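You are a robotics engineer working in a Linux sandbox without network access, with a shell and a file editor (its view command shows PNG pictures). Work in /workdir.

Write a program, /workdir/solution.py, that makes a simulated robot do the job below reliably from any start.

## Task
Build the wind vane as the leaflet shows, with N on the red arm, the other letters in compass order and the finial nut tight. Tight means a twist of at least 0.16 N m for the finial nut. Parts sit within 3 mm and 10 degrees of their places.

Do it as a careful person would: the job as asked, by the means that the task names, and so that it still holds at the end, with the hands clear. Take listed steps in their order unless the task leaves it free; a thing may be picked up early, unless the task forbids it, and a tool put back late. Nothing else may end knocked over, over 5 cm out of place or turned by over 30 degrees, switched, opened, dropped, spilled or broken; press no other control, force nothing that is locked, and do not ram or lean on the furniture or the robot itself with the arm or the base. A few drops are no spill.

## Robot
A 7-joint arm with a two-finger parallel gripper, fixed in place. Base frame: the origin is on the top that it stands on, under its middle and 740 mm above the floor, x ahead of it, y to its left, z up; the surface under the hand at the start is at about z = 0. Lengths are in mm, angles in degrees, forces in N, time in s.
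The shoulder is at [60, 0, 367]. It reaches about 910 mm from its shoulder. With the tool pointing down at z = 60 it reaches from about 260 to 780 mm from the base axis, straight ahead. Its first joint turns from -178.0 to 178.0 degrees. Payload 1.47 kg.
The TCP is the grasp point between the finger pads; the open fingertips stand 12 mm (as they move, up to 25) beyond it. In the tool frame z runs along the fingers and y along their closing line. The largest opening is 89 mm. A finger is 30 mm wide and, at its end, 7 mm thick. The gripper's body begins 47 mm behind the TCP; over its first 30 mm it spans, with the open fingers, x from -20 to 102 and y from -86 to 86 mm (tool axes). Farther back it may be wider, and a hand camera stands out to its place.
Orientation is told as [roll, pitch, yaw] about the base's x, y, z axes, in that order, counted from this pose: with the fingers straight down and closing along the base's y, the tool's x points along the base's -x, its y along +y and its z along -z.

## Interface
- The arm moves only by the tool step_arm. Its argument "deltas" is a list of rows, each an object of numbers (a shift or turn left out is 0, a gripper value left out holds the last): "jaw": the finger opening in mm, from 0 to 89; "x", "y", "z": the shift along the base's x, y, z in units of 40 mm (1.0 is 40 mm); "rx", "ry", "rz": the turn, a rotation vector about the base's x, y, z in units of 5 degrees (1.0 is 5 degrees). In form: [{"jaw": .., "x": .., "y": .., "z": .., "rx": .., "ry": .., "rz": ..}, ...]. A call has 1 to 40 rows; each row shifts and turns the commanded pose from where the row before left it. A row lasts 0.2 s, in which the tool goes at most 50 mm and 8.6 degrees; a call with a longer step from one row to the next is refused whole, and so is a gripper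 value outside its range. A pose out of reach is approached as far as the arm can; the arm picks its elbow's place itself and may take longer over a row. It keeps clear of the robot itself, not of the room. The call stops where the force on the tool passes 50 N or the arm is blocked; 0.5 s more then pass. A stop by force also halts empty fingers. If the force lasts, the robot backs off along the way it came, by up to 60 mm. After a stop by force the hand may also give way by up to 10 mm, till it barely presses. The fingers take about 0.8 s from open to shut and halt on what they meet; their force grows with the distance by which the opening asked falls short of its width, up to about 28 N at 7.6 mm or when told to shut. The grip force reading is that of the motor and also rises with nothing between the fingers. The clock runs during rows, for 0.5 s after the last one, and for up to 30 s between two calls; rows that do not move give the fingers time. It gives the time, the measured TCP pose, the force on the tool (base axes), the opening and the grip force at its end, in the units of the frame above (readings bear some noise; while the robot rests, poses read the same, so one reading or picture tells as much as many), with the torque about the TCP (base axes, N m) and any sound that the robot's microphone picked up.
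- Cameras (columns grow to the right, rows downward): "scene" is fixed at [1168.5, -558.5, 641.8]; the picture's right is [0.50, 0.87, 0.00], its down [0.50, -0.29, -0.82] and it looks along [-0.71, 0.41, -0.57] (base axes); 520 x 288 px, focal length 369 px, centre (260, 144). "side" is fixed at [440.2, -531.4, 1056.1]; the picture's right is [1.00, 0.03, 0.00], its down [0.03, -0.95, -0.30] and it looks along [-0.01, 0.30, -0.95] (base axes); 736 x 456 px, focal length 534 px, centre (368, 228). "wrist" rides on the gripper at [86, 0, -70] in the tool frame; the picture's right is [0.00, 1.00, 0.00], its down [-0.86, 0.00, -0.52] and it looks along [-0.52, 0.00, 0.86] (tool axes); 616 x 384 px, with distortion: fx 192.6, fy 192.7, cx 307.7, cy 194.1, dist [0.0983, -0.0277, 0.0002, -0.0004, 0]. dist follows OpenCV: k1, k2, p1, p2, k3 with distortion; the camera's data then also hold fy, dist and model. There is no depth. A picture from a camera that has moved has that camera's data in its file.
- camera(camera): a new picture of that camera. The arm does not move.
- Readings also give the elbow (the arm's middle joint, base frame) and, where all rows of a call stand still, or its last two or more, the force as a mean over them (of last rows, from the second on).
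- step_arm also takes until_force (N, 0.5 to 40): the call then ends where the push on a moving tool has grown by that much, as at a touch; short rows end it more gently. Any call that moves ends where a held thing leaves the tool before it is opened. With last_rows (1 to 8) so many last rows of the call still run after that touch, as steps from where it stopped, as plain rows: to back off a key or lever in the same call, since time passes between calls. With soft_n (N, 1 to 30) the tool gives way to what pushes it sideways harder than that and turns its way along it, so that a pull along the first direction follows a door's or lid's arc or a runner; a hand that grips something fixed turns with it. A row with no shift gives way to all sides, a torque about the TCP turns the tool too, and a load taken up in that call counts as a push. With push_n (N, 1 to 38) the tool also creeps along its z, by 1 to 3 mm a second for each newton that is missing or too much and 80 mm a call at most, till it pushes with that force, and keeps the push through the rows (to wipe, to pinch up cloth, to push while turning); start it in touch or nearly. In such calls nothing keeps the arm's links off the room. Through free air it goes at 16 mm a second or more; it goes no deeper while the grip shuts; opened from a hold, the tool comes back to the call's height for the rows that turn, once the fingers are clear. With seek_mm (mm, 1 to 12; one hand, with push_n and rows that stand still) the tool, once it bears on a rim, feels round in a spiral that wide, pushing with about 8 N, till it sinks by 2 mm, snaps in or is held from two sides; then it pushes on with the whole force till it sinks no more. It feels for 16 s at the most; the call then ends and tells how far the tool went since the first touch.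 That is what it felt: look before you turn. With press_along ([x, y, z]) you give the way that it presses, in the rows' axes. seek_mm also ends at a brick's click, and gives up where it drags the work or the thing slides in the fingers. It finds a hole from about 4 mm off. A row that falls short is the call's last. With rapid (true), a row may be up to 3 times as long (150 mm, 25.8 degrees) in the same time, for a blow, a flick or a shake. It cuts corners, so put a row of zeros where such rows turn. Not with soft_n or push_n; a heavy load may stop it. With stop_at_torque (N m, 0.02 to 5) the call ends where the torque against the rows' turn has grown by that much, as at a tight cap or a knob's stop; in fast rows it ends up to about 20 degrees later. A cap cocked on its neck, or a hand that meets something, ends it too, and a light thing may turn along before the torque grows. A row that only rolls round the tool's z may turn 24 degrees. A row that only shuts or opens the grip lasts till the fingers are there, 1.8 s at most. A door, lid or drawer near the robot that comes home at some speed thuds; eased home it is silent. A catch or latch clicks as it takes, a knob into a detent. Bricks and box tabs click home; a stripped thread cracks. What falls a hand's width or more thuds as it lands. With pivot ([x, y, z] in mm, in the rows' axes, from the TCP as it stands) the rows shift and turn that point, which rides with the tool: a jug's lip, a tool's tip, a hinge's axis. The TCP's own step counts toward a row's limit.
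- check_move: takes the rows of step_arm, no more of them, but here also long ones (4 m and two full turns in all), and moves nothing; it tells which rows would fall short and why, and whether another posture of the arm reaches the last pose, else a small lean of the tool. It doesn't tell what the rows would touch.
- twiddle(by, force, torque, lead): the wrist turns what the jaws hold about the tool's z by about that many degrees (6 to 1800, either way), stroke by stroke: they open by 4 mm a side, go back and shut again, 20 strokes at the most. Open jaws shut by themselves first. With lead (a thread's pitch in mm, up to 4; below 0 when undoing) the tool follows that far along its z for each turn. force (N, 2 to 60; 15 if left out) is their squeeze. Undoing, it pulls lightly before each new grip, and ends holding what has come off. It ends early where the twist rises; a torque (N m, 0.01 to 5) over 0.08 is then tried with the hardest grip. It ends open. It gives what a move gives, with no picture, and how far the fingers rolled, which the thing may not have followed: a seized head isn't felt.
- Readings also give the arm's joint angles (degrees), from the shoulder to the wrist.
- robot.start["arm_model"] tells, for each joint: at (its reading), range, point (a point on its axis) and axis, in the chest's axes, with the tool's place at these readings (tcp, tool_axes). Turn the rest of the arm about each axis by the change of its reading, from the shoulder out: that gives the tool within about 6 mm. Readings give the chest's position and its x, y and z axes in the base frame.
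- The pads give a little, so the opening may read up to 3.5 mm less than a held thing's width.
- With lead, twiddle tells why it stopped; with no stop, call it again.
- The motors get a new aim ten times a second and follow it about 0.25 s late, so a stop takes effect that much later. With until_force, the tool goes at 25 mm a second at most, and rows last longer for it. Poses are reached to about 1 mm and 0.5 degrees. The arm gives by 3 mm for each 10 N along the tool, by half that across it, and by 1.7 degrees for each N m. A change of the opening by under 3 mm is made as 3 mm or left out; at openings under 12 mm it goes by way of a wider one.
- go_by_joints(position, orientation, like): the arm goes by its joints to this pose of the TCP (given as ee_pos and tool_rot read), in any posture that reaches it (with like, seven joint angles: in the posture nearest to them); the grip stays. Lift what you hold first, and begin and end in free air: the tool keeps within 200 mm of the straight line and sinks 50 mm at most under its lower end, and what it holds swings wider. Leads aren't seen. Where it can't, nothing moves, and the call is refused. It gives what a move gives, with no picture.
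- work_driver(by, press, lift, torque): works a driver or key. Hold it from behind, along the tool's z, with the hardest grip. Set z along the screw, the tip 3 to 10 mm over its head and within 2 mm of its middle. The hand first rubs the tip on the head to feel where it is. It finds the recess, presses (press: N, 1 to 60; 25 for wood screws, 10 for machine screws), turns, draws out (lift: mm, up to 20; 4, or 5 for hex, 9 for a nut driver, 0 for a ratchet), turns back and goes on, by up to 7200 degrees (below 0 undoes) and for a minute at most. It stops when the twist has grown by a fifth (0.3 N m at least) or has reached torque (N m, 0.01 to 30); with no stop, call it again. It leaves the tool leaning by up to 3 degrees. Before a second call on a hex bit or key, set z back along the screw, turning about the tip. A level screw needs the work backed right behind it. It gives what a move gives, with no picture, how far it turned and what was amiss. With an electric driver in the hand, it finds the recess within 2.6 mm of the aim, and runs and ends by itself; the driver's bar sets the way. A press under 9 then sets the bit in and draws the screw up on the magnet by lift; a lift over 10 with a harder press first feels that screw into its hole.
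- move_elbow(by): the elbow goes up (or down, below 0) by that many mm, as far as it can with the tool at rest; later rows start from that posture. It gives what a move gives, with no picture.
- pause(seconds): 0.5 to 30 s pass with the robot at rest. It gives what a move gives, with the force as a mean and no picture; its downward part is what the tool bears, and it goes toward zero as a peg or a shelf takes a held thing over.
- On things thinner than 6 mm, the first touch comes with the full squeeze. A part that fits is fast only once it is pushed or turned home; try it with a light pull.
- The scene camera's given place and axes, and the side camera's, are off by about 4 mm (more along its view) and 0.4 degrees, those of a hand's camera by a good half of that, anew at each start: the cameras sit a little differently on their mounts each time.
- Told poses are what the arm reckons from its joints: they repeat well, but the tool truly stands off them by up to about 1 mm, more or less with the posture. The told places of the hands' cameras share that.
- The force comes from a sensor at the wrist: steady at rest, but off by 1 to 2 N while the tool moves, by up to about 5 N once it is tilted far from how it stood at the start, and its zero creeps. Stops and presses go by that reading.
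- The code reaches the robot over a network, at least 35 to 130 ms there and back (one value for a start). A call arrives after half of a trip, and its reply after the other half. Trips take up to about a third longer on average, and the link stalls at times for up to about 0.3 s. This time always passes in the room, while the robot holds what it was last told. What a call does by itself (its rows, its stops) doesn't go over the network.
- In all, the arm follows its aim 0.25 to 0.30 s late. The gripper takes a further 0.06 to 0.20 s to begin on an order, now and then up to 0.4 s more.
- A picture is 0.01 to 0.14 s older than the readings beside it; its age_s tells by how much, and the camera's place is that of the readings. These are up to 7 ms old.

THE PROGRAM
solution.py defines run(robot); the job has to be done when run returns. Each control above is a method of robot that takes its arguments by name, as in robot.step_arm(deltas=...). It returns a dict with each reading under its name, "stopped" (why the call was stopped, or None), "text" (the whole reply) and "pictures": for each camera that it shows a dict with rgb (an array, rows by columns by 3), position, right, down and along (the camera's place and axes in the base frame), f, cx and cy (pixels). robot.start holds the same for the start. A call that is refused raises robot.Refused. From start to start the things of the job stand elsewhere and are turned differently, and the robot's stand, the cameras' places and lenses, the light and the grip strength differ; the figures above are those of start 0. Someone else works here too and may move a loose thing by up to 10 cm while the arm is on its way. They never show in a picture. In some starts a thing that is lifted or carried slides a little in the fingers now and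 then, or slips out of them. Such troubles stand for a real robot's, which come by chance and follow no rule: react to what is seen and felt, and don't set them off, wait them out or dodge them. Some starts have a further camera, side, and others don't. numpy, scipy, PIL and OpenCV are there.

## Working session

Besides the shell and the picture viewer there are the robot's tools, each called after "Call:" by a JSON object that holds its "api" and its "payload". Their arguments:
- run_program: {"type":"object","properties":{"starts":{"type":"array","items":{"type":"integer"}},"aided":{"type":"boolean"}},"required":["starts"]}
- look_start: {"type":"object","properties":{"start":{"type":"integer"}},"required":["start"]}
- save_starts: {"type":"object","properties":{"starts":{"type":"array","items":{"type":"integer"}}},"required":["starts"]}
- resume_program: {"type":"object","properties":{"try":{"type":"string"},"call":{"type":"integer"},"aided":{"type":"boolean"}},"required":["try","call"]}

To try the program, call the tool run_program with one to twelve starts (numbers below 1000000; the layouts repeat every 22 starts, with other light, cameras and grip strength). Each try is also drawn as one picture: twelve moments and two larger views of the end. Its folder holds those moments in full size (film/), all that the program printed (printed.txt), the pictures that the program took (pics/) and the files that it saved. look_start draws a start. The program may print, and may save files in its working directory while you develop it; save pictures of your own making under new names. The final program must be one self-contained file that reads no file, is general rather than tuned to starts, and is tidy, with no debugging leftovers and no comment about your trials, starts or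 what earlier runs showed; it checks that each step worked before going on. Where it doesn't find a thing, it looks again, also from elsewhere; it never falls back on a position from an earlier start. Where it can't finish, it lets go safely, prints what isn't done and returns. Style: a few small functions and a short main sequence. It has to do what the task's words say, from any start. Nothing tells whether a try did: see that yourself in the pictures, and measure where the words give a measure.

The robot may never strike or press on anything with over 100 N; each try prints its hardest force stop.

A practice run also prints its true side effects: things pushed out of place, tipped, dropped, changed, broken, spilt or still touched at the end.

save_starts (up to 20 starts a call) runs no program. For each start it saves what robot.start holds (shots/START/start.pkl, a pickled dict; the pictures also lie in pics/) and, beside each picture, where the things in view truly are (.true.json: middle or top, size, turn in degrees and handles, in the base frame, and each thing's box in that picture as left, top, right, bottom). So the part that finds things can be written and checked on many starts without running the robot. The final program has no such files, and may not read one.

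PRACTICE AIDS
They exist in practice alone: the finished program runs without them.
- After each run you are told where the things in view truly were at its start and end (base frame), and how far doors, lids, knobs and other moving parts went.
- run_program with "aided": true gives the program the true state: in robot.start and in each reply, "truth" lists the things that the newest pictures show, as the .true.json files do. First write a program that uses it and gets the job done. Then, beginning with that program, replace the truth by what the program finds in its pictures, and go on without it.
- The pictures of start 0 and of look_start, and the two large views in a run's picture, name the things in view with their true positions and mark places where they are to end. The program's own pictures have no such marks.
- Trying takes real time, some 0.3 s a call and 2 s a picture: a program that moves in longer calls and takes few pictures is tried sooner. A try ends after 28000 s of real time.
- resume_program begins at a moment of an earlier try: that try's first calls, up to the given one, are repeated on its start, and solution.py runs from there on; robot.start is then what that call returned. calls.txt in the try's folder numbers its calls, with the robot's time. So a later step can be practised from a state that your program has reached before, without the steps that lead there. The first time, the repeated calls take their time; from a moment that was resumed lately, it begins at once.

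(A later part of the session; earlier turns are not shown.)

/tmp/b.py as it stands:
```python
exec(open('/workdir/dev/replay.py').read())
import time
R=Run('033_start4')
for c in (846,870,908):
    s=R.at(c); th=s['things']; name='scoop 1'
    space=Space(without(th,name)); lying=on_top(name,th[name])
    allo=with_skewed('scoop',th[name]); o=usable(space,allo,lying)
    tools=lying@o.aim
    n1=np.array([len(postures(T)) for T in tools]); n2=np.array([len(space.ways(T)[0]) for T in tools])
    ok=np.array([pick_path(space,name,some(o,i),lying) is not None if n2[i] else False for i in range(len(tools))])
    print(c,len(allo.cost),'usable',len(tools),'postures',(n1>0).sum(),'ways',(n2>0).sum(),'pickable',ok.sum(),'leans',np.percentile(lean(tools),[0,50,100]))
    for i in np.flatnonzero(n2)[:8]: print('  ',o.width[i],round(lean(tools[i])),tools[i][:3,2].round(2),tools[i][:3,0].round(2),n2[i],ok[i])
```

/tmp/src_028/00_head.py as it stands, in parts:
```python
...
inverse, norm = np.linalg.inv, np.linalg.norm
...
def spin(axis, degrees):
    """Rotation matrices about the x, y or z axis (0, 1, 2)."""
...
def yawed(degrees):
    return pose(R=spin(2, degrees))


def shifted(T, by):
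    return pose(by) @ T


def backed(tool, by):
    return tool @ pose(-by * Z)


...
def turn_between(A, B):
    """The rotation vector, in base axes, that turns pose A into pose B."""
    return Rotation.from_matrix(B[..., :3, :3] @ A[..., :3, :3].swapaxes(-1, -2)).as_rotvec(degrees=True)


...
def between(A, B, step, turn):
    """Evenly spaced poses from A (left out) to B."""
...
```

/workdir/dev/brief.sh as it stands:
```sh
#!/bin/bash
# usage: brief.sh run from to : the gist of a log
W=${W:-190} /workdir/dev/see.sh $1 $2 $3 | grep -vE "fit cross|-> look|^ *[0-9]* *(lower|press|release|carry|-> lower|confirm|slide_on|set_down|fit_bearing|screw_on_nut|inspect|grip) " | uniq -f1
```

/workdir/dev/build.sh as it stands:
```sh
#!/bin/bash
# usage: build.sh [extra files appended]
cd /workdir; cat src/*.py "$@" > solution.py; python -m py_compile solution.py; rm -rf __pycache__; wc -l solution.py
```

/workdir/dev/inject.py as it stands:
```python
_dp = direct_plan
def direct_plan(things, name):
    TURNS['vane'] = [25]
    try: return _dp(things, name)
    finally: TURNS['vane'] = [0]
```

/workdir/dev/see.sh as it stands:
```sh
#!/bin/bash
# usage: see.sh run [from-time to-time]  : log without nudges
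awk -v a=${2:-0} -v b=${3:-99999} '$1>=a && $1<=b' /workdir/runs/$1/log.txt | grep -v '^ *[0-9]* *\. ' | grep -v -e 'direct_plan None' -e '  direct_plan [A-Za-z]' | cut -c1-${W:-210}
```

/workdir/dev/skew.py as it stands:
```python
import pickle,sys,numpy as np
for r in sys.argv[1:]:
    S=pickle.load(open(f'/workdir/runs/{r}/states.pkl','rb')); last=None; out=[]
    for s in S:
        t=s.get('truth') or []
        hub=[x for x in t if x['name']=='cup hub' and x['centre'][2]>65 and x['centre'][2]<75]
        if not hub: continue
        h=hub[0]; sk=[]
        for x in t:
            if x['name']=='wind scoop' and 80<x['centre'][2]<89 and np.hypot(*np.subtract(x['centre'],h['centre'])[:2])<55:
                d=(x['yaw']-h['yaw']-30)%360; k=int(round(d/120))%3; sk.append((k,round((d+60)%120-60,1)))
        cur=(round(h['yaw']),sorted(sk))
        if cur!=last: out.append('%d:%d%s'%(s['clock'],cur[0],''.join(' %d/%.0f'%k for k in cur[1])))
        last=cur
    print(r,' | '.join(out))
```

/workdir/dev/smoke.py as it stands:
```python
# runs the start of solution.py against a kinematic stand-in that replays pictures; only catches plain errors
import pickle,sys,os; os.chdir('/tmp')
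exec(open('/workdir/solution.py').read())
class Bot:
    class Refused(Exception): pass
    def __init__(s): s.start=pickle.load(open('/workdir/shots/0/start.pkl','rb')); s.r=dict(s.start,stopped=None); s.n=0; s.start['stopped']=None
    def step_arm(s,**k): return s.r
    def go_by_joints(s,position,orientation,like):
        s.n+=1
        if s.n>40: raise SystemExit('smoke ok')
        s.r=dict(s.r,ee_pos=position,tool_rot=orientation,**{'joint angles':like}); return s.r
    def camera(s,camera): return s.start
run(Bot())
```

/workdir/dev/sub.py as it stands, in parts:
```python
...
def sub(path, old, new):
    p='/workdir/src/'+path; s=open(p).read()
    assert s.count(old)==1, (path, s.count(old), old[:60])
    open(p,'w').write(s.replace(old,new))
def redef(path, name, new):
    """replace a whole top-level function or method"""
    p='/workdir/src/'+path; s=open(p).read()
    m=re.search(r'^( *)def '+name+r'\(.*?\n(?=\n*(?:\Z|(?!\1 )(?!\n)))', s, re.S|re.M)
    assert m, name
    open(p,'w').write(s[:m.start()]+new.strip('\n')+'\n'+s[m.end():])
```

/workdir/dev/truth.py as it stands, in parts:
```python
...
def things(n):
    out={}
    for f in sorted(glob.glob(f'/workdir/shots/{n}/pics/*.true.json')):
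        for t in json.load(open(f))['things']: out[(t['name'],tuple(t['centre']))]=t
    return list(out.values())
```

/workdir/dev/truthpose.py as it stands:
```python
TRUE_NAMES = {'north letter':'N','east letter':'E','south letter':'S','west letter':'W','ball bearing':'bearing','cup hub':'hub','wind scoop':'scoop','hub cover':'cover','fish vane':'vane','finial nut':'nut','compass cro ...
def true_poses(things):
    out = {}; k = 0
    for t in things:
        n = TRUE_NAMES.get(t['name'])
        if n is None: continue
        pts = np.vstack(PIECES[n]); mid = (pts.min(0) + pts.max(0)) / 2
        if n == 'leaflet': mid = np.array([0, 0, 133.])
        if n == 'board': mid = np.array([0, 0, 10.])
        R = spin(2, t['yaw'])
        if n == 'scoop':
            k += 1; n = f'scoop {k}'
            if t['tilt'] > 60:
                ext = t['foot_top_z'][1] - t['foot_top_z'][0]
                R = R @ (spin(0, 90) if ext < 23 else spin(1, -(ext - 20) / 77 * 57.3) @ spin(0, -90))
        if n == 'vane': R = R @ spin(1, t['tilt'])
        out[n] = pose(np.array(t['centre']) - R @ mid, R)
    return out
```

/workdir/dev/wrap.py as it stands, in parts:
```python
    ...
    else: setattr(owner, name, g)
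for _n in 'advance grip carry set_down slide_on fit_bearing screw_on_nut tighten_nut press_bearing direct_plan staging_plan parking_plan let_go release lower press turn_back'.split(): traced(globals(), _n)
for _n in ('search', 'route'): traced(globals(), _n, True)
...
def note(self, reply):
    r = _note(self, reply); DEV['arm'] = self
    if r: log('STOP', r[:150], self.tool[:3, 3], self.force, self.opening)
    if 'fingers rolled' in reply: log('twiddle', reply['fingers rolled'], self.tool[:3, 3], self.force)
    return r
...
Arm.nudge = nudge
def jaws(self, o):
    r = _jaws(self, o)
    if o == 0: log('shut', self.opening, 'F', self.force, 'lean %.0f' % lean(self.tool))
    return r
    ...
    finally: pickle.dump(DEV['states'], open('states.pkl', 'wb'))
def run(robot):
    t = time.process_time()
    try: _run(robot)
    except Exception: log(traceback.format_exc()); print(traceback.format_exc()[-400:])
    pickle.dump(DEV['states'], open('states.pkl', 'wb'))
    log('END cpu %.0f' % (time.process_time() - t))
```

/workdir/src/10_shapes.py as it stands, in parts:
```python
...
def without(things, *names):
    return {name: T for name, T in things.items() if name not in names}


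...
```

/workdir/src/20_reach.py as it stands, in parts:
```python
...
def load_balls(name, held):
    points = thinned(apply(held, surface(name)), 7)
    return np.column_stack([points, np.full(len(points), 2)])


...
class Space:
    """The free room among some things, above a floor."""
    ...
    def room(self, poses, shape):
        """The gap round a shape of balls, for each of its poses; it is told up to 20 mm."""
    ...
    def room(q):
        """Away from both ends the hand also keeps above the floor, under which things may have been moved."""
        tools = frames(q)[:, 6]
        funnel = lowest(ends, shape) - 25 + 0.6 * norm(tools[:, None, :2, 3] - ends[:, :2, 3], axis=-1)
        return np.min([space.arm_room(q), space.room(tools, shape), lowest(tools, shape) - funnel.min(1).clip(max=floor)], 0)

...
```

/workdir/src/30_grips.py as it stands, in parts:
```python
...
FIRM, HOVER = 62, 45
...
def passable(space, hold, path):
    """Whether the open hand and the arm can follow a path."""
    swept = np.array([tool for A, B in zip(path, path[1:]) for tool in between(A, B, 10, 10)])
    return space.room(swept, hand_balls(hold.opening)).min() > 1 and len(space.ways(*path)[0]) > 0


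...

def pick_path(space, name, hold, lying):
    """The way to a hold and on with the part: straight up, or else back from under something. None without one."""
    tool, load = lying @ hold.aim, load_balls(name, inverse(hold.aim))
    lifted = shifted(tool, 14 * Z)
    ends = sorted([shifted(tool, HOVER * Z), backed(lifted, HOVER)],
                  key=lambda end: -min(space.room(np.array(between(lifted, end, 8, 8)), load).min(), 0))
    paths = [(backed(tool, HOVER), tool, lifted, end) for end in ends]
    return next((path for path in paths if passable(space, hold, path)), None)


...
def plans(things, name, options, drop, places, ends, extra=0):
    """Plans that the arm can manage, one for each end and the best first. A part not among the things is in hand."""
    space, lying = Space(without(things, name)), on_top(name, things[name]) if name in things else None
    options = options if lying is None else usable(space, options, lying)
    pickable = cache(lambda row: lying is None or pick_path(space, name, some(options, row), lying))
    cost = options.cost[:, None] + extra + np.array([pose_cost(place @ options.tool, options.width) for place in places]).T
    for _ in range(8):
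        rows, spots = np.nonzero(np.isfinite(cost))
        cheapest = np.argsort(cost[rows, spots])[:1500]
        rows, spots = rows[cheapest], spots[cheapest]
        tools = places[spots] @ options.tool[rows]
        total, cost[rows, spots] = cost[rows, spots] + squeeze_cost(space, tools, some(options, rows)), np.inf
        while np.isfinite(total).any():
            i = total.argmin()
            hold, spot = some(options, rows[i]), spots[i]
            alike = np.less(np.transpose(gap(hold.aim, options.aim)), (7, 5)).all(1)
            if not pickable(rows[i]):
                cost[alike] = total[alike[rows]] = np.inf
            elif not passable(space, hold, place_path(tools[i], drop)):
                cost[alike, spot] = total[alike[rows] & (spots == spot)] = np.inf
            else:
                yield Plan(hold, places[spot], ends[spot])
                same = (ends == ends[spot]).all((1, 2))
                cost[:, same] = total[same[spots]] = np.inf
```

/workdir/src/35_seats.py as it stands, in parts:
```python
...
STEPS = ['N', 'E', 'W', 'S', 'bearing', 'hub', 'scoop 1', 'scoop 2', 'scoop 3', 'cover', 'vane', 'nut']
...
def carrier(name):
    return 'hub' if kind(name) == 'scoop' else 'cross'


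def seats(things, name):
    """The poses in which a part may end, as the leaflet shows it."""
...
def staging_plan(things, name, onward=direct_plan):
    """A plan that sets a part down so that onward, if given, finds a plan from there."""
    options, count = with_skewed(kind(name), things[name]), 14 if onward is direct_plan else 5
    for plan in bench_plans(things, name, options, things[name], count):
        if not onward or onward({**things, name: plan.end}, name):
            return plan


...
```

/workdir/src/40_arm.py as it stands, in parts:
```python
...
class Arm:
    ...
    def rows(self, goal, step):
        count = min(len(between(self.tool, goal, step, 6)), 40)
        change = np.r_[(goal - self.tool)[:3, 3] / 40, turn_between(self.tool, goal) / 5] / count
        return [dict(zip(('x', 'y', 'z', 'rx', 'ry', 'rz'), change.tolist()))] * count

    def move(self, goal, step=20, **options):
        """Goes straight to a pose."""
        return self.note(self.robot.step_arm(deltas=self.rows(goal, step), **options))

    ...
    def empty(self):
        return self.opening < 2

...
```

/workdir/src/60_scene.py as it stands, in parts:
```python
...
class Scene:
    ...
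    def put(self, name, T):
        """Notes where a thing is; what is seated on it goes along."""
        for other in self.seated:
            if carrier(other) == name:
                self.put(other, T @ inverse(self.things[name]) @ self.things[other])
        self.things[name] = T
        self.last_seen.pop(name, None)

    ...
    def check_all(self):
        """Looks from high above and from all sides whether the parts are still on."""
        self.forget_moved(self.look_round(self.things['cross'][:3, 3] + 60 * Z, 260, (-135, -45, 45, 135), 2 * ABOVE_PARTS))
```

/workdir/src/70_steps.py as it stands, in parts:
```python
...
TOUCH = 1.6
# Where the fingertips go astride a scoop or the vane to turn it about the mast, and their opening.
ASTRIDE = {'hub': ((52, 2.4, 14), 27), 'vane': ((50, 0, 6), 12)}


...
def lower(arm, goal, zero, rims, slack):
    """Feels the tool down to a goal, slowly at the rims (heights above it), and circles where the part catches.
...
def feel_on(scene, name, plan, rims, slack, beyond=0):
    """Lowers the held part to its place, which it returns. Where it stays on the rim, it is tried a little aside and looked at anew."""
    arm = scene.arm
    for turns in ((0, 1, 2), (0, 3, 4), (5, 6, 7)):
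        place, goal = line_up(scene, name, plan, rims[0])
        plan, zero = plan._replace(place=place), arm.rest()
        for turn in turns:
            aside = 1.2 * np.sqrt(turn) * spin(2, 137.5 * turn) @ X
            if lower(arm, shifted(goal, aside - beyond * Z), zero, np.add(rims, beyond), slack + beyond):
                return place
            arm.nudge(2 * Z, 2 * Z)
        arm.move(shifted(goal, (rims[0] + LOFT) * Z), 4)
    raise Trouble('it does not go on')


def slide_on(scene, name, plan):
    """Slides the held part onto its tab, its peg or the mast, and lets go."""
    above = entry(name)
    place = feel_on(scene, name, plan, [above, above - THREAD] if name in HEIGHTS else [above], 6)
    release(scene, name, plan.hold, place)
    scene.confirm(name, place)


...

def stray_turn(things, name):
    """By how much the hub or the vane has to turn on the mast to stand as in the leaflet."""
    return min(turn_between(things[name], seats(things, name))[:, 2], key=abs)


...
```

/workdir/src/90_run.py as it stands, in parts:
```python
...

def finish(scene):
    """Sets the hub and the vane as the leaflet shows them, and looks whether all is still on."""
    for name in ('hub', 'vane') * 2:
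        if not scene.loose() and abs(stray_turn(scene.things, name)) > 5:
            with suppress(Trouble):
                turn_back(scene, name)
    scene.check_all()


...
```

```bash
cd /workdir && python - <<'EOF'
import sys; sys.path.insert(0,'dev')
from sub import *
p='/workdir/src/70_steps.py'; s=open(p).read()
s=s[:s.index('\n\ndef stray_turn')]
s=s.replace("""# Where the fingertips go astride a scoop or the vane to turn it about the mast, and their opening.
ASTRIDE = {'hub': ((52, 2.4, 14), 27), 'vane': ((50, 0, 6), 12)}
""","")
open(p,'w').write(s)
p='/workdir/src/90_run.py'; s=open(p).read()
s=s[:s.index('def finish')]+s[s.index('def run(robot)'):]
s=s.replace("                finish(scene)\n","                scene.check_all()\n").replace("< 10:","< 15:")
open(p,'w').write(s)
sub('70_steps.py', """            aside = 1.2 * np.sqrt(turn) * spin(2, 137.5 * turn) @ X
            if lower(arm, shifted(goal, aside - beyond * Z), zero, np.add(rims, beyond), slack + beyond):
""", """            aim = shifted(goal, 1.2 * np.sqrt(turn) * spin(2, 137.5 * turn) @ X)
            if turn and (arm.tool - goal)[2, 3] > rims[0] - 2:
                arm.move(shifted(aim, (rims[0] + 4) * Z), 2, until_force=6)
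            if lower(arm, shifted(aim, -beyond * Z), zero, np.add(rims, beyond), slack + beyond):
""")
sub('70_steps.py', '''def slide_on(scene, name, plan):''', '''def turn_hub(scene, hold):
    """Turns the hub, which spins freely, by the scoop in the hand to stand as in the leaflet. Returns the motion."""
    arm, hub, start = scene.arm, scene.things['hub'], scene.arm.tool
    stray = min(turn_between(hub, seats(scene.things, 'hub'))[:, 2], key=abs)
    end = hub @ yawed(stray) @ inverse(hub) @ start
    fixed = without(scene.things, 'hub', *[name for name in STEPS if carrier(name) == 'hub'])
    if abs(stray) > 3 and not arm.empty() and passable(Space(fixed), hold, (start, end, backed(end, HOVER))):
        arm.orbit(hub[:3, 3], stray)
        scene.put('hub', hub @ yawed(turn_between(start, arm.tool)[2]))
    return scene.things['hub'] @ inverse(hub)


def slide_on(scene, name, plan):''')
sub('70_steps.py', """else [above], 6)
""", """else [above], 6)
    if carrier(name) == 'hub':
        place = turn_hub(scene, plan.hold) @ place
""")
sub('40_arm.py', """    def jaws(self""", """    def orbit(self, centre, degrees):
        \"\"\"Goes gently round an upright axis.\"\"\"
        count = int(abs(degrees) / 2) + 1
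        return self.note(self.robot.step_arm(deltas=[{'rz': float(degrees) / 5 / count}] * count, until_force=3,
                                             pivot=((centre - self.tool[:3, 3]) * (1, 1, 0)).tolist()))

    def jaws(self""")
redef('30_grips.py','pick_path','''def pick_path(space, name, hold, lying):
    """The way to a hold and on with the part: straight up, or else back from under something. None without one."""
    tool, load = lying @ hold.aim, load_balls(name, inverse(hold.aim))
    lifted, eased = shifted(tool, 14 * Z), shifted(tool, 3 * Z)
    lifts = sorted([(lifted, shifted(tool, HOVER * Z)), (lifted, backed(lifted, HOVER))],
                   key=lambda lift: -min(space.room(np.array(between(*lift, 8, 8)), load).min(), 0))
    paths = [(backed(tool, HOVER), tool, *lift) for lift in (*lifts, (eased, backed(eased, HOVER)))]
    return next((path for path in paths if passable(space, hold, path)), None)
''')
sub('30_grips.py', """            if not pickable(rows[i]):
                cost[alike]""", """            if not pickable(rows[i]):
                alike &= (len(alike) > 200) | (np.arange(len(alike)) == rows[i])
                cost[alike]""")
p='/workdir/dev/wrap.py'; s=open(p).read()
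s=s.replace("press turn_back'","press turn_hub'")
open(p,'w').write(s)
EOF
rm dev/inject.py dev/turns.py; cat >> /tmp/b.py <<'EOF'
    t=time.time(); print([bool(staging_plan(th,name,w)) for w in (direct_plan,staging_plan,None)],time.time()-t)
EOF
OMP_NUM_THREADS=1 python /tmp/b.py | grep -v "^  "; OMP_NUM_THREADS=1 python dev/moved.py 0 51 21; tail -22 src/90_run.py
```

```text
846 8936 usable 44 postures 43 ways 43 pickable 28 leans [27.42 56.82 57.97]
[True, True, True] 7.087975025177002
870 8936 usable 43 postures 42 ways 42 pickable 29 leans [28.06 57.29 67.27]
[True, True, True] 8.219955205917358
908 8936 usable 45 postures 43 ways 43 pickable 31 leans [28.04 57.27 67.25]
[True, True, True] 7.6146156787872314
21 7 cover direct [545. 683.] r874 easel 183 5s
51 13 nut stage [117.  76.] r140 easel 280 4s
        (name, direct_plan), (name, staging_plan), *[(other, None) for other in (*scene.neighbours(name, 60), name)]]
    for mover, onward in moves:
        if mover != name:
            scene.inspect(mover)
        if plan := staging_plan(scene.things, mover, onward):
            return handle(scene, mover, plan, set_down)
    raise Trouble('the hand cannot get at it')


def run(robot):
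    scene, tries = Scene(Arm(robot)), Counter()
    while scene.loose() and tries[name := scene.loose()[0]] < 15:
        tries[name] += 1
        try:
            if not scene.surveyed:
                scene.survey()
            advance(scene, name)
            if not scene.loose():
                scene.check_all()
        except Trouble as trouble:
            print(f'{name}: {trouble}')
    print('Not done: ' + ', '.join(scene.loose()) if scene.loose() else 'The wind vane is built.')
```

```bash
cd /workdir; dev/build.sh dev/truthpose.py dev/wrap.py && OMP_NUM_THREADS=1 python dev/smoke.py
```

```text
1877 solution.py
smoke ok
```

Call:
{"api": "run_program", "payload": {"starts": [44,52,53,54,57,59,61,63], "aided": true}}

```text
start 44: the program ran to its end; ended at 1941 s after 1047 calls; force stops 0; side effects: none; picture: runs/034_start44/film.png
truly, at the start (base frame, mm): north letter middle [247.0, -95.0, 27.0], turned -136.0 degrees; east letter middle [208.0, -215.0, 27.0], turned 151.0 degrees; south letter middle [294.0, -231.0, 27.0], turned 45.0 degrees; west letter middle [290.0, 53.0, 27.0], turned 64.0 degrees; ball bearing middle [88.0, -291.0, 5.0], turned -33.0 degrees; cup hub middle [249.0, -26.0, 11.0], turned -86.0 degrees; wind scoop middle [561.0, -293.0, 9.0], turned 103.0 degrees; wind scoop middle [703.0, -302.0, 25.0], turned 78.0 degrees; wind scoop middle [765.0, 49.0, 9.0], turned -12.0 degrees; hub cover middle [643.0, 15.0, 15.0], turned -147.0 degrees; fish vane middle [380.0, -289.0, 32.0], turned 172.0 degrees; finial nut middle [779.0, -233.0, 14.0], turned 165.0 degrees; leaflet middle [355.0, 225.0, 133.0], turned 9.0 degrees; compass cross middle [450.0, -115.0, 73.0], turned 0.0 degrees
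truly, at the end (base frame, mm): north letter middle [448.0, -11.0, 41.0], turned 0.0 degrees; east letter middle [553.0, -116.0, 41.0], turned 0.0 degrees; south letter middle [448.0, -221.0, 41.0], turned 0.0 degrees; west letter middle [343.0, -116.0, 41.0], turned -180.0 degrees; ball bearing middle [448.0, -116.0, 55.0], turned 125.0 degrees; cup hub middle [448.0, -115.0, 71.0], turned 118.0 degrees; wind scoop middle [448.0, -164.0, 86.0], turned -92.0 degrees; wind scoop middle [489.0, -91.0, 86.0], turned 28.0 degrees; wind scoop middle [406.0, -91.0, 85.0], turned 148.0 degrees; hub cover middle [448.0, -116.0, 97.0], turned 127.0 degrees; fish vane middle [437.0, -116.0, 132.0], turned 0.0 degrees; finial nut middle [448.0, -116.0, 148.0], turned 64.0 degrees; compass cross middle [448.0, -116.0, 73.0], turned 0.0 degrees; vane rest middle [441.0, -286.0, 12.0], turned -7.0 degrees; cup board middle [655.0, -205.0, 10.0], turned -4.0 degrees
N: it slipped out
N: it does not sit on its seat
The wind vane is built.

start 52: the program ran to its end; ended at 1657 s after 984 calls; force stops 0; side effects: none; picture: runs/034_start52/film.png
truly, at the start (base frame, mm): north letter middle [279.0, 96.0, 27.0], turned 9.0 degrees; east letter middle [243.0, 272.0, 27.0], turned -63.0 degrees; south letter middle [168.0, -52.0, 27.0], turned 31.0 degrees; west letter middle [291.0, 20.0, 27.0], turned -153.0 degrees; ball bearing middle [347.0, -88.0, 5.0], turned -25.0 degrees; cup hub middle [191.0, 23.0, 11.0], turned 17.0 degrees; wind scoop middle [665.0, 193.0, 9.0], turned 164.0 degrees; wind scoop middle [729.0, 410.0, 9.0], turned -44.0 degrees; wind scoop middle [550.0, 613.0, 9.0], turned 19.0 degrees; hub cover middle [464.0, 452.0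, 15.0], turned -38.0 degrees; fish vane middle [547.0, 40.0, 32.0], turned 45.0 degrees; finial nut middle [563.0, 439.0, 14.0], turned -123.0 degrees; leaflet middle [190.0, 444.0, 133.0], turned 40.0 degrees; compass cross middle [435.0, 202.0, 73.0], turned 45.0 degrees
truly, at the end (base frame, mm): north letter middle [360.0, 276.0, 41.0], turned 45.0 degrees; east letter middle [509.0, 275.0, 41.0], turned 45.0 degrees; south letter middle [509.0, 128.0, 41.0], turned 46.0 degrees; west letter middle [361.0, 127.0, 41.0], turned -134.0 degrees; ball bearing middle [435.0, 202.0, 55.0], turned -118.0 degrees; cup hub middle [435.0, 202.0, 71.0], turned 39.0 degrees; wind scoop middle [387.0, 192.0, 84.0], turned -171.0 degrees; wind scoop middle [795.0, 399.0, 8.0], turned -42.0 degrees; wind scoop middle [468.0, 165.0, 84.0], turned -51.0 degrees; hub cover middle [464.0, 452.0, 15.0], turned -38.0 degrees; fish vane middle [547.0, 40.0, 32.0], turned 45.0 degrees; finial nut middle [563.0, 439.0, 14.0], turned -123.0 degrees; cup board middle [639.0, 324.0, 10.0], turned 43.0 degrees; compass cross middle [435.0, 202.0, 73.0], turned 45.0 degrees; vane rest middle [547.0, 40.0, 12.0], turned 45.0 degrees
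scoop 2: it does not sit on its seat
scoop 3: the held thing left the tool; the commanded pose is now the measured one
scoop 3: the hand cannot get at it
scoop 3: the hand cannot get at it
scoop 3: the hand cannot get at it
scoop 3: the hand cannot get at it
scoop 3: the hand cannot get at it
scoop 3: the hand cannot get at it
scoop 3: the hand cannot get at it
scoop 3: the hand cannot get at it
scoop 3: the hand cannot get at it
scoop 3: the hand cannot get at it
scoop 3: the hand cannot get at it
scoop 3: the hand cannot get at it
scoop 3: the hand cannot get at it
scoop 3: the hand cannot get at it
Not done: scoop 3, cover, vane, nut

start 53: the program ran to its end; ended at 1502 s after 843 calls; force stops 0; side effects: none; picture: runs/034_start53/film.png
truly, at the start (base frame, mm): north letter middle [698.0, -198.0, 27.0], turned -180.0 degrees; east letter middle [722.0, 114.0, 27.0], turned -134.0 degrees; south letter middle [549.0, 189.0, 27.0], turned -7.0 degrees; west letter middle [808.0, -60.0, 27.0], turned 177.0 degrees; ball bearing middle [557.0, -218.0, 5.0], turned -27.0 degrees; cup hub middle [837.0, -208.0, 11.0], turned 177.0 degrees; wind scoop middle [315.0, 133.0, 9.0], turned 21.0 degrees; wind scoop middle [408.0, -47.0, 9.0], turned -61.0 degrees; wind scoop middle [367.0, -152.0, 9.0], turned -29.0 degrees; hub cover middle [217.0, -159.0, 15.0], turned -65.0 degrees; fish vane middle [560.0, 141.0, 32.0], turned -179.0 degrees; finial nut middle [486.0, -218.0, 14.0], turned 118.0 degrees; compass cross middle [550.0, -35.0, 73.0], turned -180.0 degrees; cup board middle [305.0, -15.0, 10.0], turned 180.0 degrees; leaflet middle [576.0, -373.0, 133.0], turned 175.0 degrees; vane rest middle [561.0, 141.0, 12.0],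 turned -179.0 degrees
truly, at the end (base frame, mm): north letter middle [549.0, -140.0, 41.0], turned -180.0 degrees; east letter middle [444.0, -35.0, 41.0], turned 180.0 degrees; south letter middle [550.0, 70.0, 41.0], turned 179.0 degrees; west letter middle [654.0, -36.0, 41.0], turned -180.0 degrees; ball bearing middle [549.0, -35.0, 55.0], turned -72.0 degrees; cup hub middle [549.0, -35.0, 71.0], turned -62.0 degrees; wind scoop middle [549.0, 13.0, 85.0], turned 88.0 degrees; wind scoop middle [508.0, -60.0, 85.0], turned -152.0 degrees; wind scoop middle [591.0, -59.0, 85.0], turned -32.0 degrees; hub cover middle [549.0, -35.0, 97.0], turned 10.0 degrees; fish vane middle [560.0, -35.0, 132.0], turned 180.0 degrees; finial nut middle [549.0, -35.0, 148.0], turned -118.0 degrees; compass cross middle [549.0, -35.0, 73.0], turned 180.0 degrees; vane rest middle [561.0, 141.0, 12.0], turned -179.0 degrees; leaflet middle [576.0, -373.0, 133.0], turned 175.0 degrees; cup board middle [305.0, -15.0, 10.0], turned 180.0 degrees
The wind vane is built.

start 54: the program ran to its end; ended at 1618 s after 874 calls; force stops 0; side effects: none; picture: runs/034_start54/film.png
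truly, at the start (base frame, mm): north letter middle [255.0, 88.0, 27.0], turned 129.0 degrees; east letter middle [225.0, -198.0, 27.0], turned -131.0 degrees; south letter middle [328.0, -178.0, 27.0], turned -84.0 degrees; west letter middle [267.0, -102.0, 27.0], turned -2.0 degrees; ball bearing middle [368.0, 292.0, 5.0], turned -109.0 degrees; cup hub middle [423.0, -139.0, 11.0], turned 134.0 degrees; wind scoop middle [541.0, 257.0, 12.0], turned -62.0 degrees; wind scoop middle [614.0, 145.0, 9.0], turned 139.0 degrees; wind scoop middle [576.0, 515.0, 9.0], turned 10.0 degrees; hub cover middle [493.0, 400.0, 15.0], turned 86.0 degrees; fish vane middle [544.0, -9.0, 32.0], turned 35.0 degrees; finial nut middle [743.0, 359.0, 14.0], turned 60.0 degrees; vane rest middle [543.0, -10.0, 12.0], turned 35.0 degrees; compass cross middle [435.0, 131.0, 73.0], turned 45.0 degrees
truly, at the end (base frame, mm): north letter middle [361.0, 205.0, 41.0], turned 45.0 degrees; east letter middle [509.0, 205.0, 41.0], turned 45.0 degrees; south letter middle [509.0, 57.0, 41.0], turned 45.0 degrees; west letter middle [360.0, 57.0, 41.0], turned 45.0 degrees; ball bearing middle [435.0, 131.0, 55.0], turned 133.0 degrees; cup hub middle [435.0, 131.0, 71.0], turned 163.0 degrees; wind scoop middle [388.0, 119.0, 85.0], turned -167.0 degrees; wind scoop middle [469.0, 97.0, 85.0], turned -47.0 degrees; wind scoop middle [447.0, 178.0, 85.0], turned 73.0 degrees; hub cover middle [435.0, 131.0, 97.0], turned 148.0 degrees; fish vane middle [427.0, 123.0, 132.0], turned 45.0 degrees; finial nut middle [435.0, 131.0, 148.0], turned -69.0 degrees; compass cross middle [435.0, 131.0, 73.0], turned 45.0 degrees; vane rest middle [542.0, -11.0, 12.0], turned 35.0 degrees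; cup board middle [596.0, 291.0, 10.0], turned 39.0 degrees; leaflet middle [250.0, 431.0, 133.0], turned 38.0 degrees
The wind vane is built.

start 57: the program ran to its end; ended at 1890 s after 1039 calls; force stops 0; side effects: none; picture: runs/034_start57/film.png
truly, at the start (base frame, mm): north letter middle [734.0, -12.0, 27.0], turned 42.0 degrees; east letter middle [783.0, 346.0, 27.0], turned 156.0 degrees; south letter middle [737.0, 106.0, 27.0], turned -86.0 degrees; west letter middle [558.0, 390.0, 27.0], turned 0.0 degrees; ball bearing middle [709.0, 282.0, 5.0], turned -66.0 degrees; cup hub middle [782.0, 245.0, 11.0], turned 128.0 degrees; wind scoop middle [366.0, 230.0, 14.0], turned 12.0 degrees; wind scoop middle [556.0, 19.0, 9.0], turned 26.0 degrees; wind scoop middle [257.0, -68.0, 9.0], turned -127.0 degrees; hub cover middle [379.0, 45.0, 15.0], turned 82.0 degrees; fish vane middle [550.0, 333.0, 32.0], turned -175.0 degrees; finial nut middle [173.0, 50.0, 14.0], turned 179.0 degrees; compass cross middle [550.0, 165.0, 73.0], turned 180.0 degrees; cup board middle [305.0, 185.0, 10.0], turned -180.0 degrees; leaflet middle [571.0, -186.0, 133.0], turned -180.0 degrees; vane rest middle [551.0, 333.0, 12.0], turned -175.0 degrees
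truly, at the end (base frame, mm): north letter middle [550.0, 60.0, 41.0], turned -179.0 degrees; east letter middle [445.0, 165.0, 41.0], turned -180.0 degrees; south letter middle [550.0, 270.0, 41.0], turned 179.0 degrees; west letter middle [655.0, 166.0, 41.0], turned 0.0 degrees; ball bearing middle [550.0, 165.0, 55.0], turned 1.0 degrees; cup hub middle [550.0, 166.0, 71.0], turned -60.0 degrees; wind scoop middle [548.0, 214.0, 85.0], turned 90.0 degrees; wind scoop middle [593.0, 143.0, 85.0], turned -30.0 degrees; wind scoop middle [509.0, 140.0, 85.0], turned -150.0 degrees; hub cover middle [550.0, 165.0, 97.0], turned 71.0 degrees; fish vane middle [561.0, 165.0, 132.0], turned -180.0 degrees; finial nut middle [550.0, 165.0, 148.0], turned 82.0 degrees; compass cross middle [550.0, 165.0, 73.0], turned -180.0 degrees; vane rest middle [551.0, 333.0, 12.0], turned -175.0 degrees; leaflet middle [571.0, -186.0, 133.0], turned -180.0 degrees; cup board middle [305.0, 185.0, 10.0], turned -180.0 degrees
N: the held thing left the tool; the commanded pose is now the measured one
hub: it has slid too far in the hand
scoop 3: it is not where it was
The wind vane is built.

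start 59: the program ran to its end; ended at 1527 s after 817 calls; force stops 0; side effects: none; picture: runs/034_start59/film.png
truly, at the start (base frame, mm): north letter middle [722.0, 157.0, 27.0], turned 32.0 degrees; east letter middle [810.0, 28.0, 27.0], turned 148.0 degrees; south letter middle [890.0, 109.0, 27.0], turned 169.0 degrees; west letter middle [753.0, -2.0, 27.0], turned 87.0 degrees; ball bearing middle [673.0, -214.0, 5.0], turned -153.0 degrees; cup hub middle [850.0, -115.0, 11.0], turned -158.0 degrees; wind scoop middle [291.0, 122.0, 9.0], turned -139.0 degrees; wind scoop middle [371.0, 152.0, 9.0], turned 76.0 degrees; wind scoop middle [293.0, -28.0, 21.0], turned 81.0 degrees; hub cover middle [238.0, -277.0, 15.0], turned -27.0 degrees; fish vane middle [543.0, 133.0, 32.0], turned 176.0 degrees; finial nut middle [431.0, -218.0, 14.0], turned -52.0 degrees; compass cross middle [550.0, -35.0, 73.0], turned -180.0 degrees; cup board middle [333.0, -68.0, 10.0], turned -175.0 degrees; vane rest middle [544.0, 133.0, 12.0], turned 176.0 degrees; leaflet middle [643.0, -372.0, 133.0], turned -178.0 degrees
truly, at the end (base frame, mm): north letter middle [550.0, -140.0, 41.0], turned -180.0 degrees; east letter middle [445.0, -35.0, 41.0], turned 180.0 degrees; south letter middle [550.0, 70.0, 41.0], turned 180.0 degrees; west letter middle [655.0, -35.0, 41.0], turned 1.0 degrees; ball bearing middle [550.0, -35.0, 55.0], turned -153.0 degrees; cup hub middle [550.0, -35.0, 71.0], turned -64.0 degrees; wind scoop middle [507.0, -57.0, 85.0], turned -154.0 degrees; wind scoop middle [591.0, -60.0, 85.0], turned -34.0 degrees; wind scoop middle [552.0, 14.0, 85.0], turned 86.0 degrees; hub cover middle [550.0, -35.0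, 97.0], turned -67.0 degrees; fish vane middle [561.0, -35.0, 132.0], turned -179.0 degrees; finial nut middle [550.0, -35.0, 148.0], turned 59.0 degrees; compass cross middle [550.0, -35.0, 73.0], turned -180.0 degrees; leaflet middle [643.0, -372.0, 133.0], turned -178.0 degrees; vane rest middle [544.0, 133.0, 12.0], turned 176.0 degrees; cup board middle [333.0, -68.0, 10.0], turned -175.0 degrees
The wind vane is built.

start 61: the program ran to its end; ended at 2250 s after 1227 calls; force stops 0; side effects: none; picture: runs/034_start61/film.png
truly, at the start (base frame, mm): north letter middle [293.0, 37.0, 27.0], turned -72.0 degrees; east letter middle [368.0, -33.0, 27.0], turned -103.0 degrees; south letter middle [203.0, -69.0, 27.0], turned 19.0 degrees; west letter middle [269.0, 258.0, 27.0], turned 16.0 degrees; ball bearing middle [248.0, -39.0, 5.0], turned -16.0 degrees; cup hub middle [220.0, 79.0, 11.0], turned 170.0 degrees; wind scoop middle [574.0, 280.0, 29.0], turned 71.0 degrees; wind scoop middle [645.0, 132.0, 9.0], turned -179.0 degrees; wind scoop middle [601.0, 486.0, 9.0], turned -5.0 degrees; hub cover middle [356.0, 556.0, 15.0], turned 117.0 degrees; fish vane middle [514.0, 36.0, 32.0], turned 48.0 degrees; finial nut middle [514.0, 455.0, 14.0], turned 85.0 degrees; compass cross middle [399.0, 166.0, 73.0], turned 45.0 degrees; cup board middle [569.0, 300.0, 10.0], turned 58.0 degrees; vane rest middle [513.0, 36.0, 12.0], turned 48.0 degrees; leaflet middle [151.0, 415.0, 133.0], turned 46.0 degrees
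truly, at the end (base frame, mm): north letter middle [332.0, 252.0, 41.0], turned 39.0 degrees; east letter middle [479.0, 236.0, 41.0], turned 39.0 degrees; south letter middle [464.0, 88.0, 41.0], turned 39.0 degrees; west letter middle [317.0, 104.0, 41.0], turned -141.0 degrees; ball bearing middle [398.0, 170.0, 55.0], turned 92.0 degrees; cup hub middle [398.0, 170.0, 71.0], turned 158.0 degrees; wind scoop middle [350.0, 161.0, 85.0], turned -172.0 degrees; wind scoop middle [414.0, 215.0, 85.0], turned 68.0 degrees; wind scoop middle [429.0, 133.0, 85.0], turned -52.0 degrees; hub cover middle [398.0, 170.0, 97.0], turned 118.0 degrees; fish vane middle [389.0, 163.0, 132.0], turned 39.0 degrees; finial nut middle [398.0, 170.0, 148.0], turned 148.0 degrees; compass cross middle [398.0, 170.0, 73.0], turned 39.0 degrees; vane rest middle [513.0, 35.0, 12.0], turned 48.0 degrees; cup board middle [569.0, 300.0, 10.0], turned 58.0 degrees
S: the held thing left the tool; the commanded pose is now the measured one
scoop 2: the held thing left the tool; the commanded pose is now the measured one
scoop 2: it does not sit on its seat
The wind vane is built.

start 63: the program ran to its end; ended at 2543 s after 1585 calls; force stops 0; side effects: none; picture: runs/034_start63/film.png
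truly, at the start (base frame, mm): north letter middle [731.0, -85.0, 27.0], turned -154.0 degrees; east letter middle [688.0, -298.0, 27.0], turned 122.0 degrees; south letter middle [807.0, 59.0, 27.0], turned 60.0 degrees; west letter middle [735.0, -203.0, 27.0], turned -71.0 degrees; ball bearing middle [730.0, 58.0, 5.0], turned -43.0 degrees; cup hub middle [759.0, -12.0, 11.0], turned 16.0 degrees; wind scoop middle [483.0, -302.0, 9.0], turned -169.0 degrees; wind scoop middle [189.0, -178.0, 9.0], turned 104.0 degrees; wind scoop middle [343.0, -124.0, 21.0], turned 22.0 degrees; hub cover middle [377.0, -312.0, 15.0], turned -101.0 degrees; fish vane middle [456.0, 56.0, 32.0], turned 170.0 degrees; finial nut middle [211.0, -304.0, 14.0], turned 162.0 degrees; leaflet middle [667.0, -455.0, 133.0], turned -180.0 degrees; cup board middle [277.0, -115.0, 10.0], turned -174.0 degrees; compass cross middle [550.0, -135.0, 73.0], turned -180.0 degrees
truly, at the end (base frame, mm): north letter middle [548.0, -239.0, 41.0], turned -179.0 degrees; east letter middle [442.0, -134.0, 41.0], turned 180.0 degrees; south letter middle [548.0, -30.0, 41.0], turned -179.0 degrees; west letter middle [652.0, -134.0, 41.0], turned -1.0 degrees; ball bearing middle [547.0, -135.0, 55.0], turned -132.0 degrees; cup hub middle [474.0, -228.0, 11.0], turned 35.0 degrees; wind scoop middle [483.0, -302.0, 9.0], turned -169.0 degrees; wind scoop middle [505.0, -172.0, 16.0], turned -157.0 degrees; wind scoop middle [343.0, -124.0, 21.0], turned 22.0 degrees; hub cover middle [377.0, -312.0, 15.0], turned -101.0 degrees; fish vane middle [456.0, 56.0, 32.0], turned 170.0 degrees; finial nut middle [211.0, -304.0, 14.0], turned 162.0 degrees; compass cross middle [547.0, -134.0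, 73.0], turned -180.0 degrees; leaflet middle [667.0, -455.0, 133.0], turned -180.0 degrees; vane rest middle [516.0, 51.0, 12.0], turned 174.0 degrees; cup board middle [277.0, -115.0, 10.0], turned -174.0 degrees
bearing: the jaws missed it
bearing: it is not where it was
scoop 1: it does not sit on its seat
scoop 1: it does not sit on its seat
scoop 1: it does not sit on its seat
scoop 1: it does not sit on its seat
scoop 1: it does not sit on its seat
scoop 1: it does not sit on its seat
scoop 1: it does not sit on its seat
scoop 1: it does not sit on its seat
scoop 1: the held thing left the tool; the commanded pose is now the measured one
scoop 1: it does not sit on its seat
Not done: scoop 1, scoop 2, scoop 3, cover, vane, nut
```

```bash
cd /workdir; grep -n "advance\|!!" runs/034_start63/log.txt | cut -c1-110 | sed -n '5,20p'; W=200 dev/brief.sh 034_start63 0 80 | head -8
```

```text
162:  386  advance bearing
172:  415   !! grip the jaws missed it
173:  415  !! advance the jaws missed it
174:  415  advance bearing
178:  428   !! inspect it is not where it was
179:  428  !! advance it is not where it was
180:  428  advance bearing
323:  683  advance hub
377:  795  advance scoop 1
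405:  862  advance scoop 1
495: 1037    !! confirm it does not sit on its seat
496: 1037   !! slide_on it does not sit on its seat
500: 1050  !! advance it does not sit on its seat
501: 1050  advance scoop 1
539: 1150  advance scoop 1
582: 1251    !! confirm it does not sit on its seat
    0  survey
    3   shut 0.0 F [ 0.1 -0.4 -0.2] lean 0
   14   -> search cross 0.73 err[ 1.9 -3.5  0.7][ -0.  -0. 179.] cross 0.69 err[ 1.9 -3.6  0.7][-0. -0. 89.] cross 0.38 err[ 178.9 -405.3    0. ][  0.  -0. 167.] 2s
   66   CAL err[-0.2 -0.9  0.6][ 0. -0. -0.] [-0. -0. -1. -0. -0.  0. -0.] [ 1.5 -0.   3.8] [ 0.1  0.1 -0.1] clarity 1.01
   70   fit leaflet [1, 2, 3, 4, 5, 6, 7, 8, 9, 10, 11, 12, 13, 14, 15, 16, 17] share 0.63 moved [ 0.2 -1.6 -0.9] [-0.3  0.1 -0.6] err[-0.1 -2.8  0.9][-0. -0.  0.]
   70   -> search board 0.94 err[-0.4 -0.1 -0.4][-0. -0. -1.] board 0.94 err[-0.4 -0.1 -0.4][-0. -0. -1.] board 0.88 err[-0.4 -0.1 -0.3][ -0.   0. 179.] 3s
   70   -> search rest 0.81 err[ 0.4 -0.7 -0.2][-0.  0.  0.] rest 0.80 err[ 0.4 -0.7 -0.2][  -0.   -0. -180.] rest 0.80 err[ 0.4 -0.7 -0.2][  -0.   -0. -180.] 2s
   70   -> search N 0.88 err[-0.3 -1.6  0.4][ 0. -0. -0.] N 0.88 err[-0.3 -1.6  0.4][ 0. -0. -0.] N 0.80 err[-0.3 -1.5  0.3][ -0.  -0. 180.] 3s
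```

```bash
cd /workdir && W=200 dev/see.sh 034_start63 386 1060 | grep -v "fit cross" | head -110
```

```text
  386     -> look views[44, 45] 1s
  386     fit S [44, 45] share 0.59 moved [ 0.1 -0.2  0.4] [-0.1  0.2  0.2] err[-0.1 -1.   0.2][-0.  0. -1.]
  386  advance bearing
  386   inspect bearing
  403    -> look views[46, 47, 48] 1s
  403    -> search bearing 1.04 err[-0.5 -0.7 -0.1]0.0 bearing 1.04 err[-0.5 -0.7 -0.1]0.0 bearing 1.04 err[-0.5 -0.7 -0.1]0.0 0s
  403    fit hub [46, 47, 48] share 0.49 moved [-0.2  0.1  0.2] [-0.2  0.4  0.2] err[-0.7 -0.8 -0.2][ 0. -0.]
  403   -> direct_plan Plan(Hold(w26 c13 skew0) lean 0 at [ 549.7 -135.7  143.6] up [-0.  0.  1.]) 1s
  403   grip bearing Hold(w26 c13 skew0)
  408    fit bearing [49] share 0.78 moved [ 0.2 -0.1 -0.2] [-0.  -0.3  0.1] err[-0.3 -0.8 -0.3]0.0
  412    shut 0.0 F [-0.2 -0.3 -0.6] lean 0
  415   !! grip the jaws missed it
  415  !! advance the jaws missed it
  415  advance bearing
  415   inspect bearing
  428    -> look views[50, 51, 52] 1s
  428    lose bearing
  428   !! inspect it is not where it was
  428  !! advance it is not where it was
  428  advance bearing
  428   find_on_cross bearing
  440    -> look views[53, 54] 1s
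  440   -> find_on_cross False 4s
  440   find_again bearing
  459    -> look views[55, 56, 57] 1s
  459    -> search bearing 1.05 err[-0.  -1.3 -0.1]0.0 bearing 1.05 err[-0.1 -1.3 -0.1]0.0 bearing 1.05 err[-0.  -1.3 -0.1]0.0 1s
  459    discovered bearing err[-0.  -1.3 -0.1]0.0 |
  459   -> find_again True 2s
  459   inspect bearing
  475    -> look views[58, 59, 60] 1s
  475    -> search bearing 1.04 err[ 0.3 -1.3  0.1]0.0 bearing 1.04 err[ 0.2 -1.3  0.1]0.0 bearing 1.04 err[ 0.2 -1.3  0.1]0.0 0s
  475    fit hub [58, 59, 60] share 0.46 moved [ 0.1 -0.5  0.4] [-0.4  0.4  0.2] err[-0.6 -1.4  0.1][ 0. -0.]
  475   -> direct_plan Plan(Hold(w26 c12 skew0) lean 0 at [ 549.8 -136.   143.6] up [-0. -0.  1.]) 1s
  475   grip bearing Hold(w26 c12 skew0)
  479    fit bearing [61] share 0.80 moved [-0.   0.1 -0.4] [-0.1 -0.3 -0.1] err[ 0.2 -1.2 -0.3]0.0
  484    shut 25.6 F [ 0.1 -0.4 -0.3] lean 0
  487   fit_bearing bearing Plan(Hold(w26 c12 skew0) lean 0 at [ 549.8 -136.   143.6] up [-0. -0.  1.])
  487    carry bearing Plan(Hold(w26 c12 skew0) lean 0 at [ 549.8 -136.   143.6] up [-0. -0.  1.]) 3
  490    INHAND bearing 62 lean 0 camup 0.0 nominal err[-0.1 -1.1  0.2]0.0 used err[-0.1 -0.5  0.5]1.0 w 25.6
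  494    press 3.5
  505    press 3.5
  508    press 3.5
  512    press 14
  524    release bearing Hold(w26 c12 skew0)
  528    press_bearing
  534     press 41
  604     press 41
  667     confirm bearing
  683      -> look views[63, 64] 1s
  683      fit bearing [63, 64] share 0.56 moved [ 0.1 -0.1 -0.6] [-0.4 -0.5 -0.3] err[ 0.3 -0.2 -0.1]1.0
  683  advance hub
  683   inspect hub
  703    -> look views[65, 66, 67] 1s
  703    -> search hub 0.78 err[-0.5 -1.1  0.3][ 0. -1.] hub 0.78 err[-0.5 -1.1  0.3][ 0. -1.] hub 0.72 err[-0.5 -1.1  0.4][ 1. -1.] 2s
  703   -> direct_plan Plan(Hold(w54 c31 skew0) lean 40 at [ 547.2 -135.2   60.5] up [ 0. -0.  1.]) 1s
  703   grip hub Hold(w54 c31 skew0)
  712    fit hub [68] share 0.51 moved [ 0.  -0.1 -1.1] [ 0.5  0.5 -0.3] err[-0.5 -1.3 -0.8][ 1. -1.]
  717    shut 52.0 F [ 0.9 -1.1 -1.5] lean 40
  720   slide_on hub Plan(Hold(w54 c31 skew0) lean 40 at [ 547.2 -135.2   60.5] up [ 0. -0.  1.])
  720    carry hub Plan(Hold(w54 c31 skew0) lean 40 at [ 547.2 -135.2   60.5] up [ 0. -0.  1.]) 86
  730    INHAND hub 69 lean 40 camup 0.6 nominal err[-0.7 -0.7 -0.7][ 0. -0.] used err[-0.5 -0.7 -0.7][1. 0.] w 52.0
  734    lower 6
  780    -> lower True 0s
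  780    release hub Hold(w54 c31 skew0)
  783    confirm hub
  795     -> look views[70, 71] 1s
  795     spin hub [0.  0.1 0.2] err[-0.4 -1.4 -0.3][0. 0.] yaw on cross 120
  795     fit hub [70, 71] share 0.51 moved [-0. -0. -0.] [0.  0.3 0. ] err[-0.5 -1.4 -0.3][0. 0.]
  795  advance scoop 1
  795   inspect scoop 1
  816    -> look views[72, 73, 74] 1s
  816    -> search scoop 0.84 err[ 0.4 -0.3 -1. ][-1. -2. -1.] scoop 0.58 err[ 0.4 -0.4  0.1][-11.  13.  -2.] scoop 0.57 err[ 3.8  1.1 -1.6][ 13. -33.  -5.] 1s
  816   staging_plan scoop 1
  816    -> direct_plan Plan(Hold(w36 c40 skew0) lean 61 at [ 530.9 -144.4   67.8] up [ 0. -0.  1.]) 1s
  816   -> staging_plan Plan(Hold(w14 c19 skew0) lean 0 at [  86.8 -339.9   12.1] up [ 0. -1.  0.]) 3s
  816   grip scoop 1 Hold(w14 c19 skew0)
  832    fit scoop 1 [75] share 0.68 moved [ 0.2  0.1 -0.1] [ 0.1  1.1 -0.4] err[ 0.7 -0.1 -1.1][-1. -1. -1.]
  836    shut 13.6 F [ 0.3  0.1 -0.7] lean 3
  839   set_down scoop 1 Plan(Hold(w14 c19 skew0) lean 0 at [  86.8 -339.9   12.1] up [ 0. -1.  0.])
  839    carry scoop 1 Plan(Hold(w14 c19 skew0) lean 0 at [  86.8 -339.9   12.1] up [ 0. -1.  0.]) 0
  844    INHAND scoop 1 76 lean 0 camup 0.0 nominal err[-0.8  0.1 -1.5][ -90. -156.   -0.] used err[-0.8 -0.1 -1.6][ -90. -155.    0.] w 13.6
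  847    lower 10
  858    -> lower True 0s
  858    release scoop 1 Hold(w14 c19 skew0)
  862  advance scoop 1
  862   inspect scoop 1
  872    -> look views[77, 78, 79] 1s
  872    -> search scoop 0.81 err[-0.9  0.2 -1. ][-2.  1. -1.] scoop 0.52 err[-2.4  0.5  4.6][11. 30.  3.] scoop 0.50 err[ 0.7 -1.1 -2.1][-12. -28.   1.] 1s
  872   -> direct_plan Plan(Hold(w36 c31 skew0) lean 60 at [ 562.1 -144.4   67.6] up [-0. -0.  1.]) 1s
  872   grip scoop 1 Hold(w36 c31 skew0)
  888    fit scoop 1 [80] share 0.58 moved [ 1.6 -0.8 -1. ] [-0.1 -0.9  1. ] err[ 0.6 -0.6 -2. ][-2.  0.  0.]
  894    shut 35.6 F [ 1.  -0.6  1.3] lean 31
  897   slide_on scoop 1 Plan(Hold(w36 c31 skew0) lean 60 at [ 562.1 -144.4   67.6] up [-0. -0.  1.])
  897    carry scoop 1 Plan(Hold(w36 c31 skew0) lean 60 at [ 562.1 -144.4   67.6] up [-0. -0.  1.]) 11.5
  908    INHAND scoop 1 81 lean 60 camup 0.9 nominal err[-1.1  1.  -1.5][-0.  0.  8.] used err[-1.2 -0.4 -1.9][ 1. -0.  5.] w 35.2
  908    fit hub [81] share 0.37 moved [0.3 0.1 0. ] [-0.  -0.   0.3] err[ 0.1 -0.6  0.1][0. 0.]
  912    lower 6
  932    -> lower False 0s
  935    lower 6
  956    -> lower False 0s
  959    lower 6
  981    -> lower False 0s
  985    carry scoop 1 Plan(Hold(w36 c31 skew0) lean 60 at [ 562.5 -143.7   68.1] up [ 0. -0.  1.]) 11.5
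  986    INHAND scoop 1 82 lean 60 camup 0.9 nominal err[-1.9  0.5 -1.9][-0. -0.  9.] used err[-2.6 -1.2 -2.5][ 1. -1.  8.] w 35.2
  986    fit hub [82] share 0.23 moved [ 0.2  0.1 -0. ] [ 0.  -0.   0.3] err[ 0.2 -0.8  0.2][0. 0.]
  990    lower 6
 1004    -> lower True 0s
 1004    turn_hub Hold(w36 c31 skew0)
 1004    release scoop 1 Hold(w36 c31 skew0)
 1008    confirm scoop 1
```

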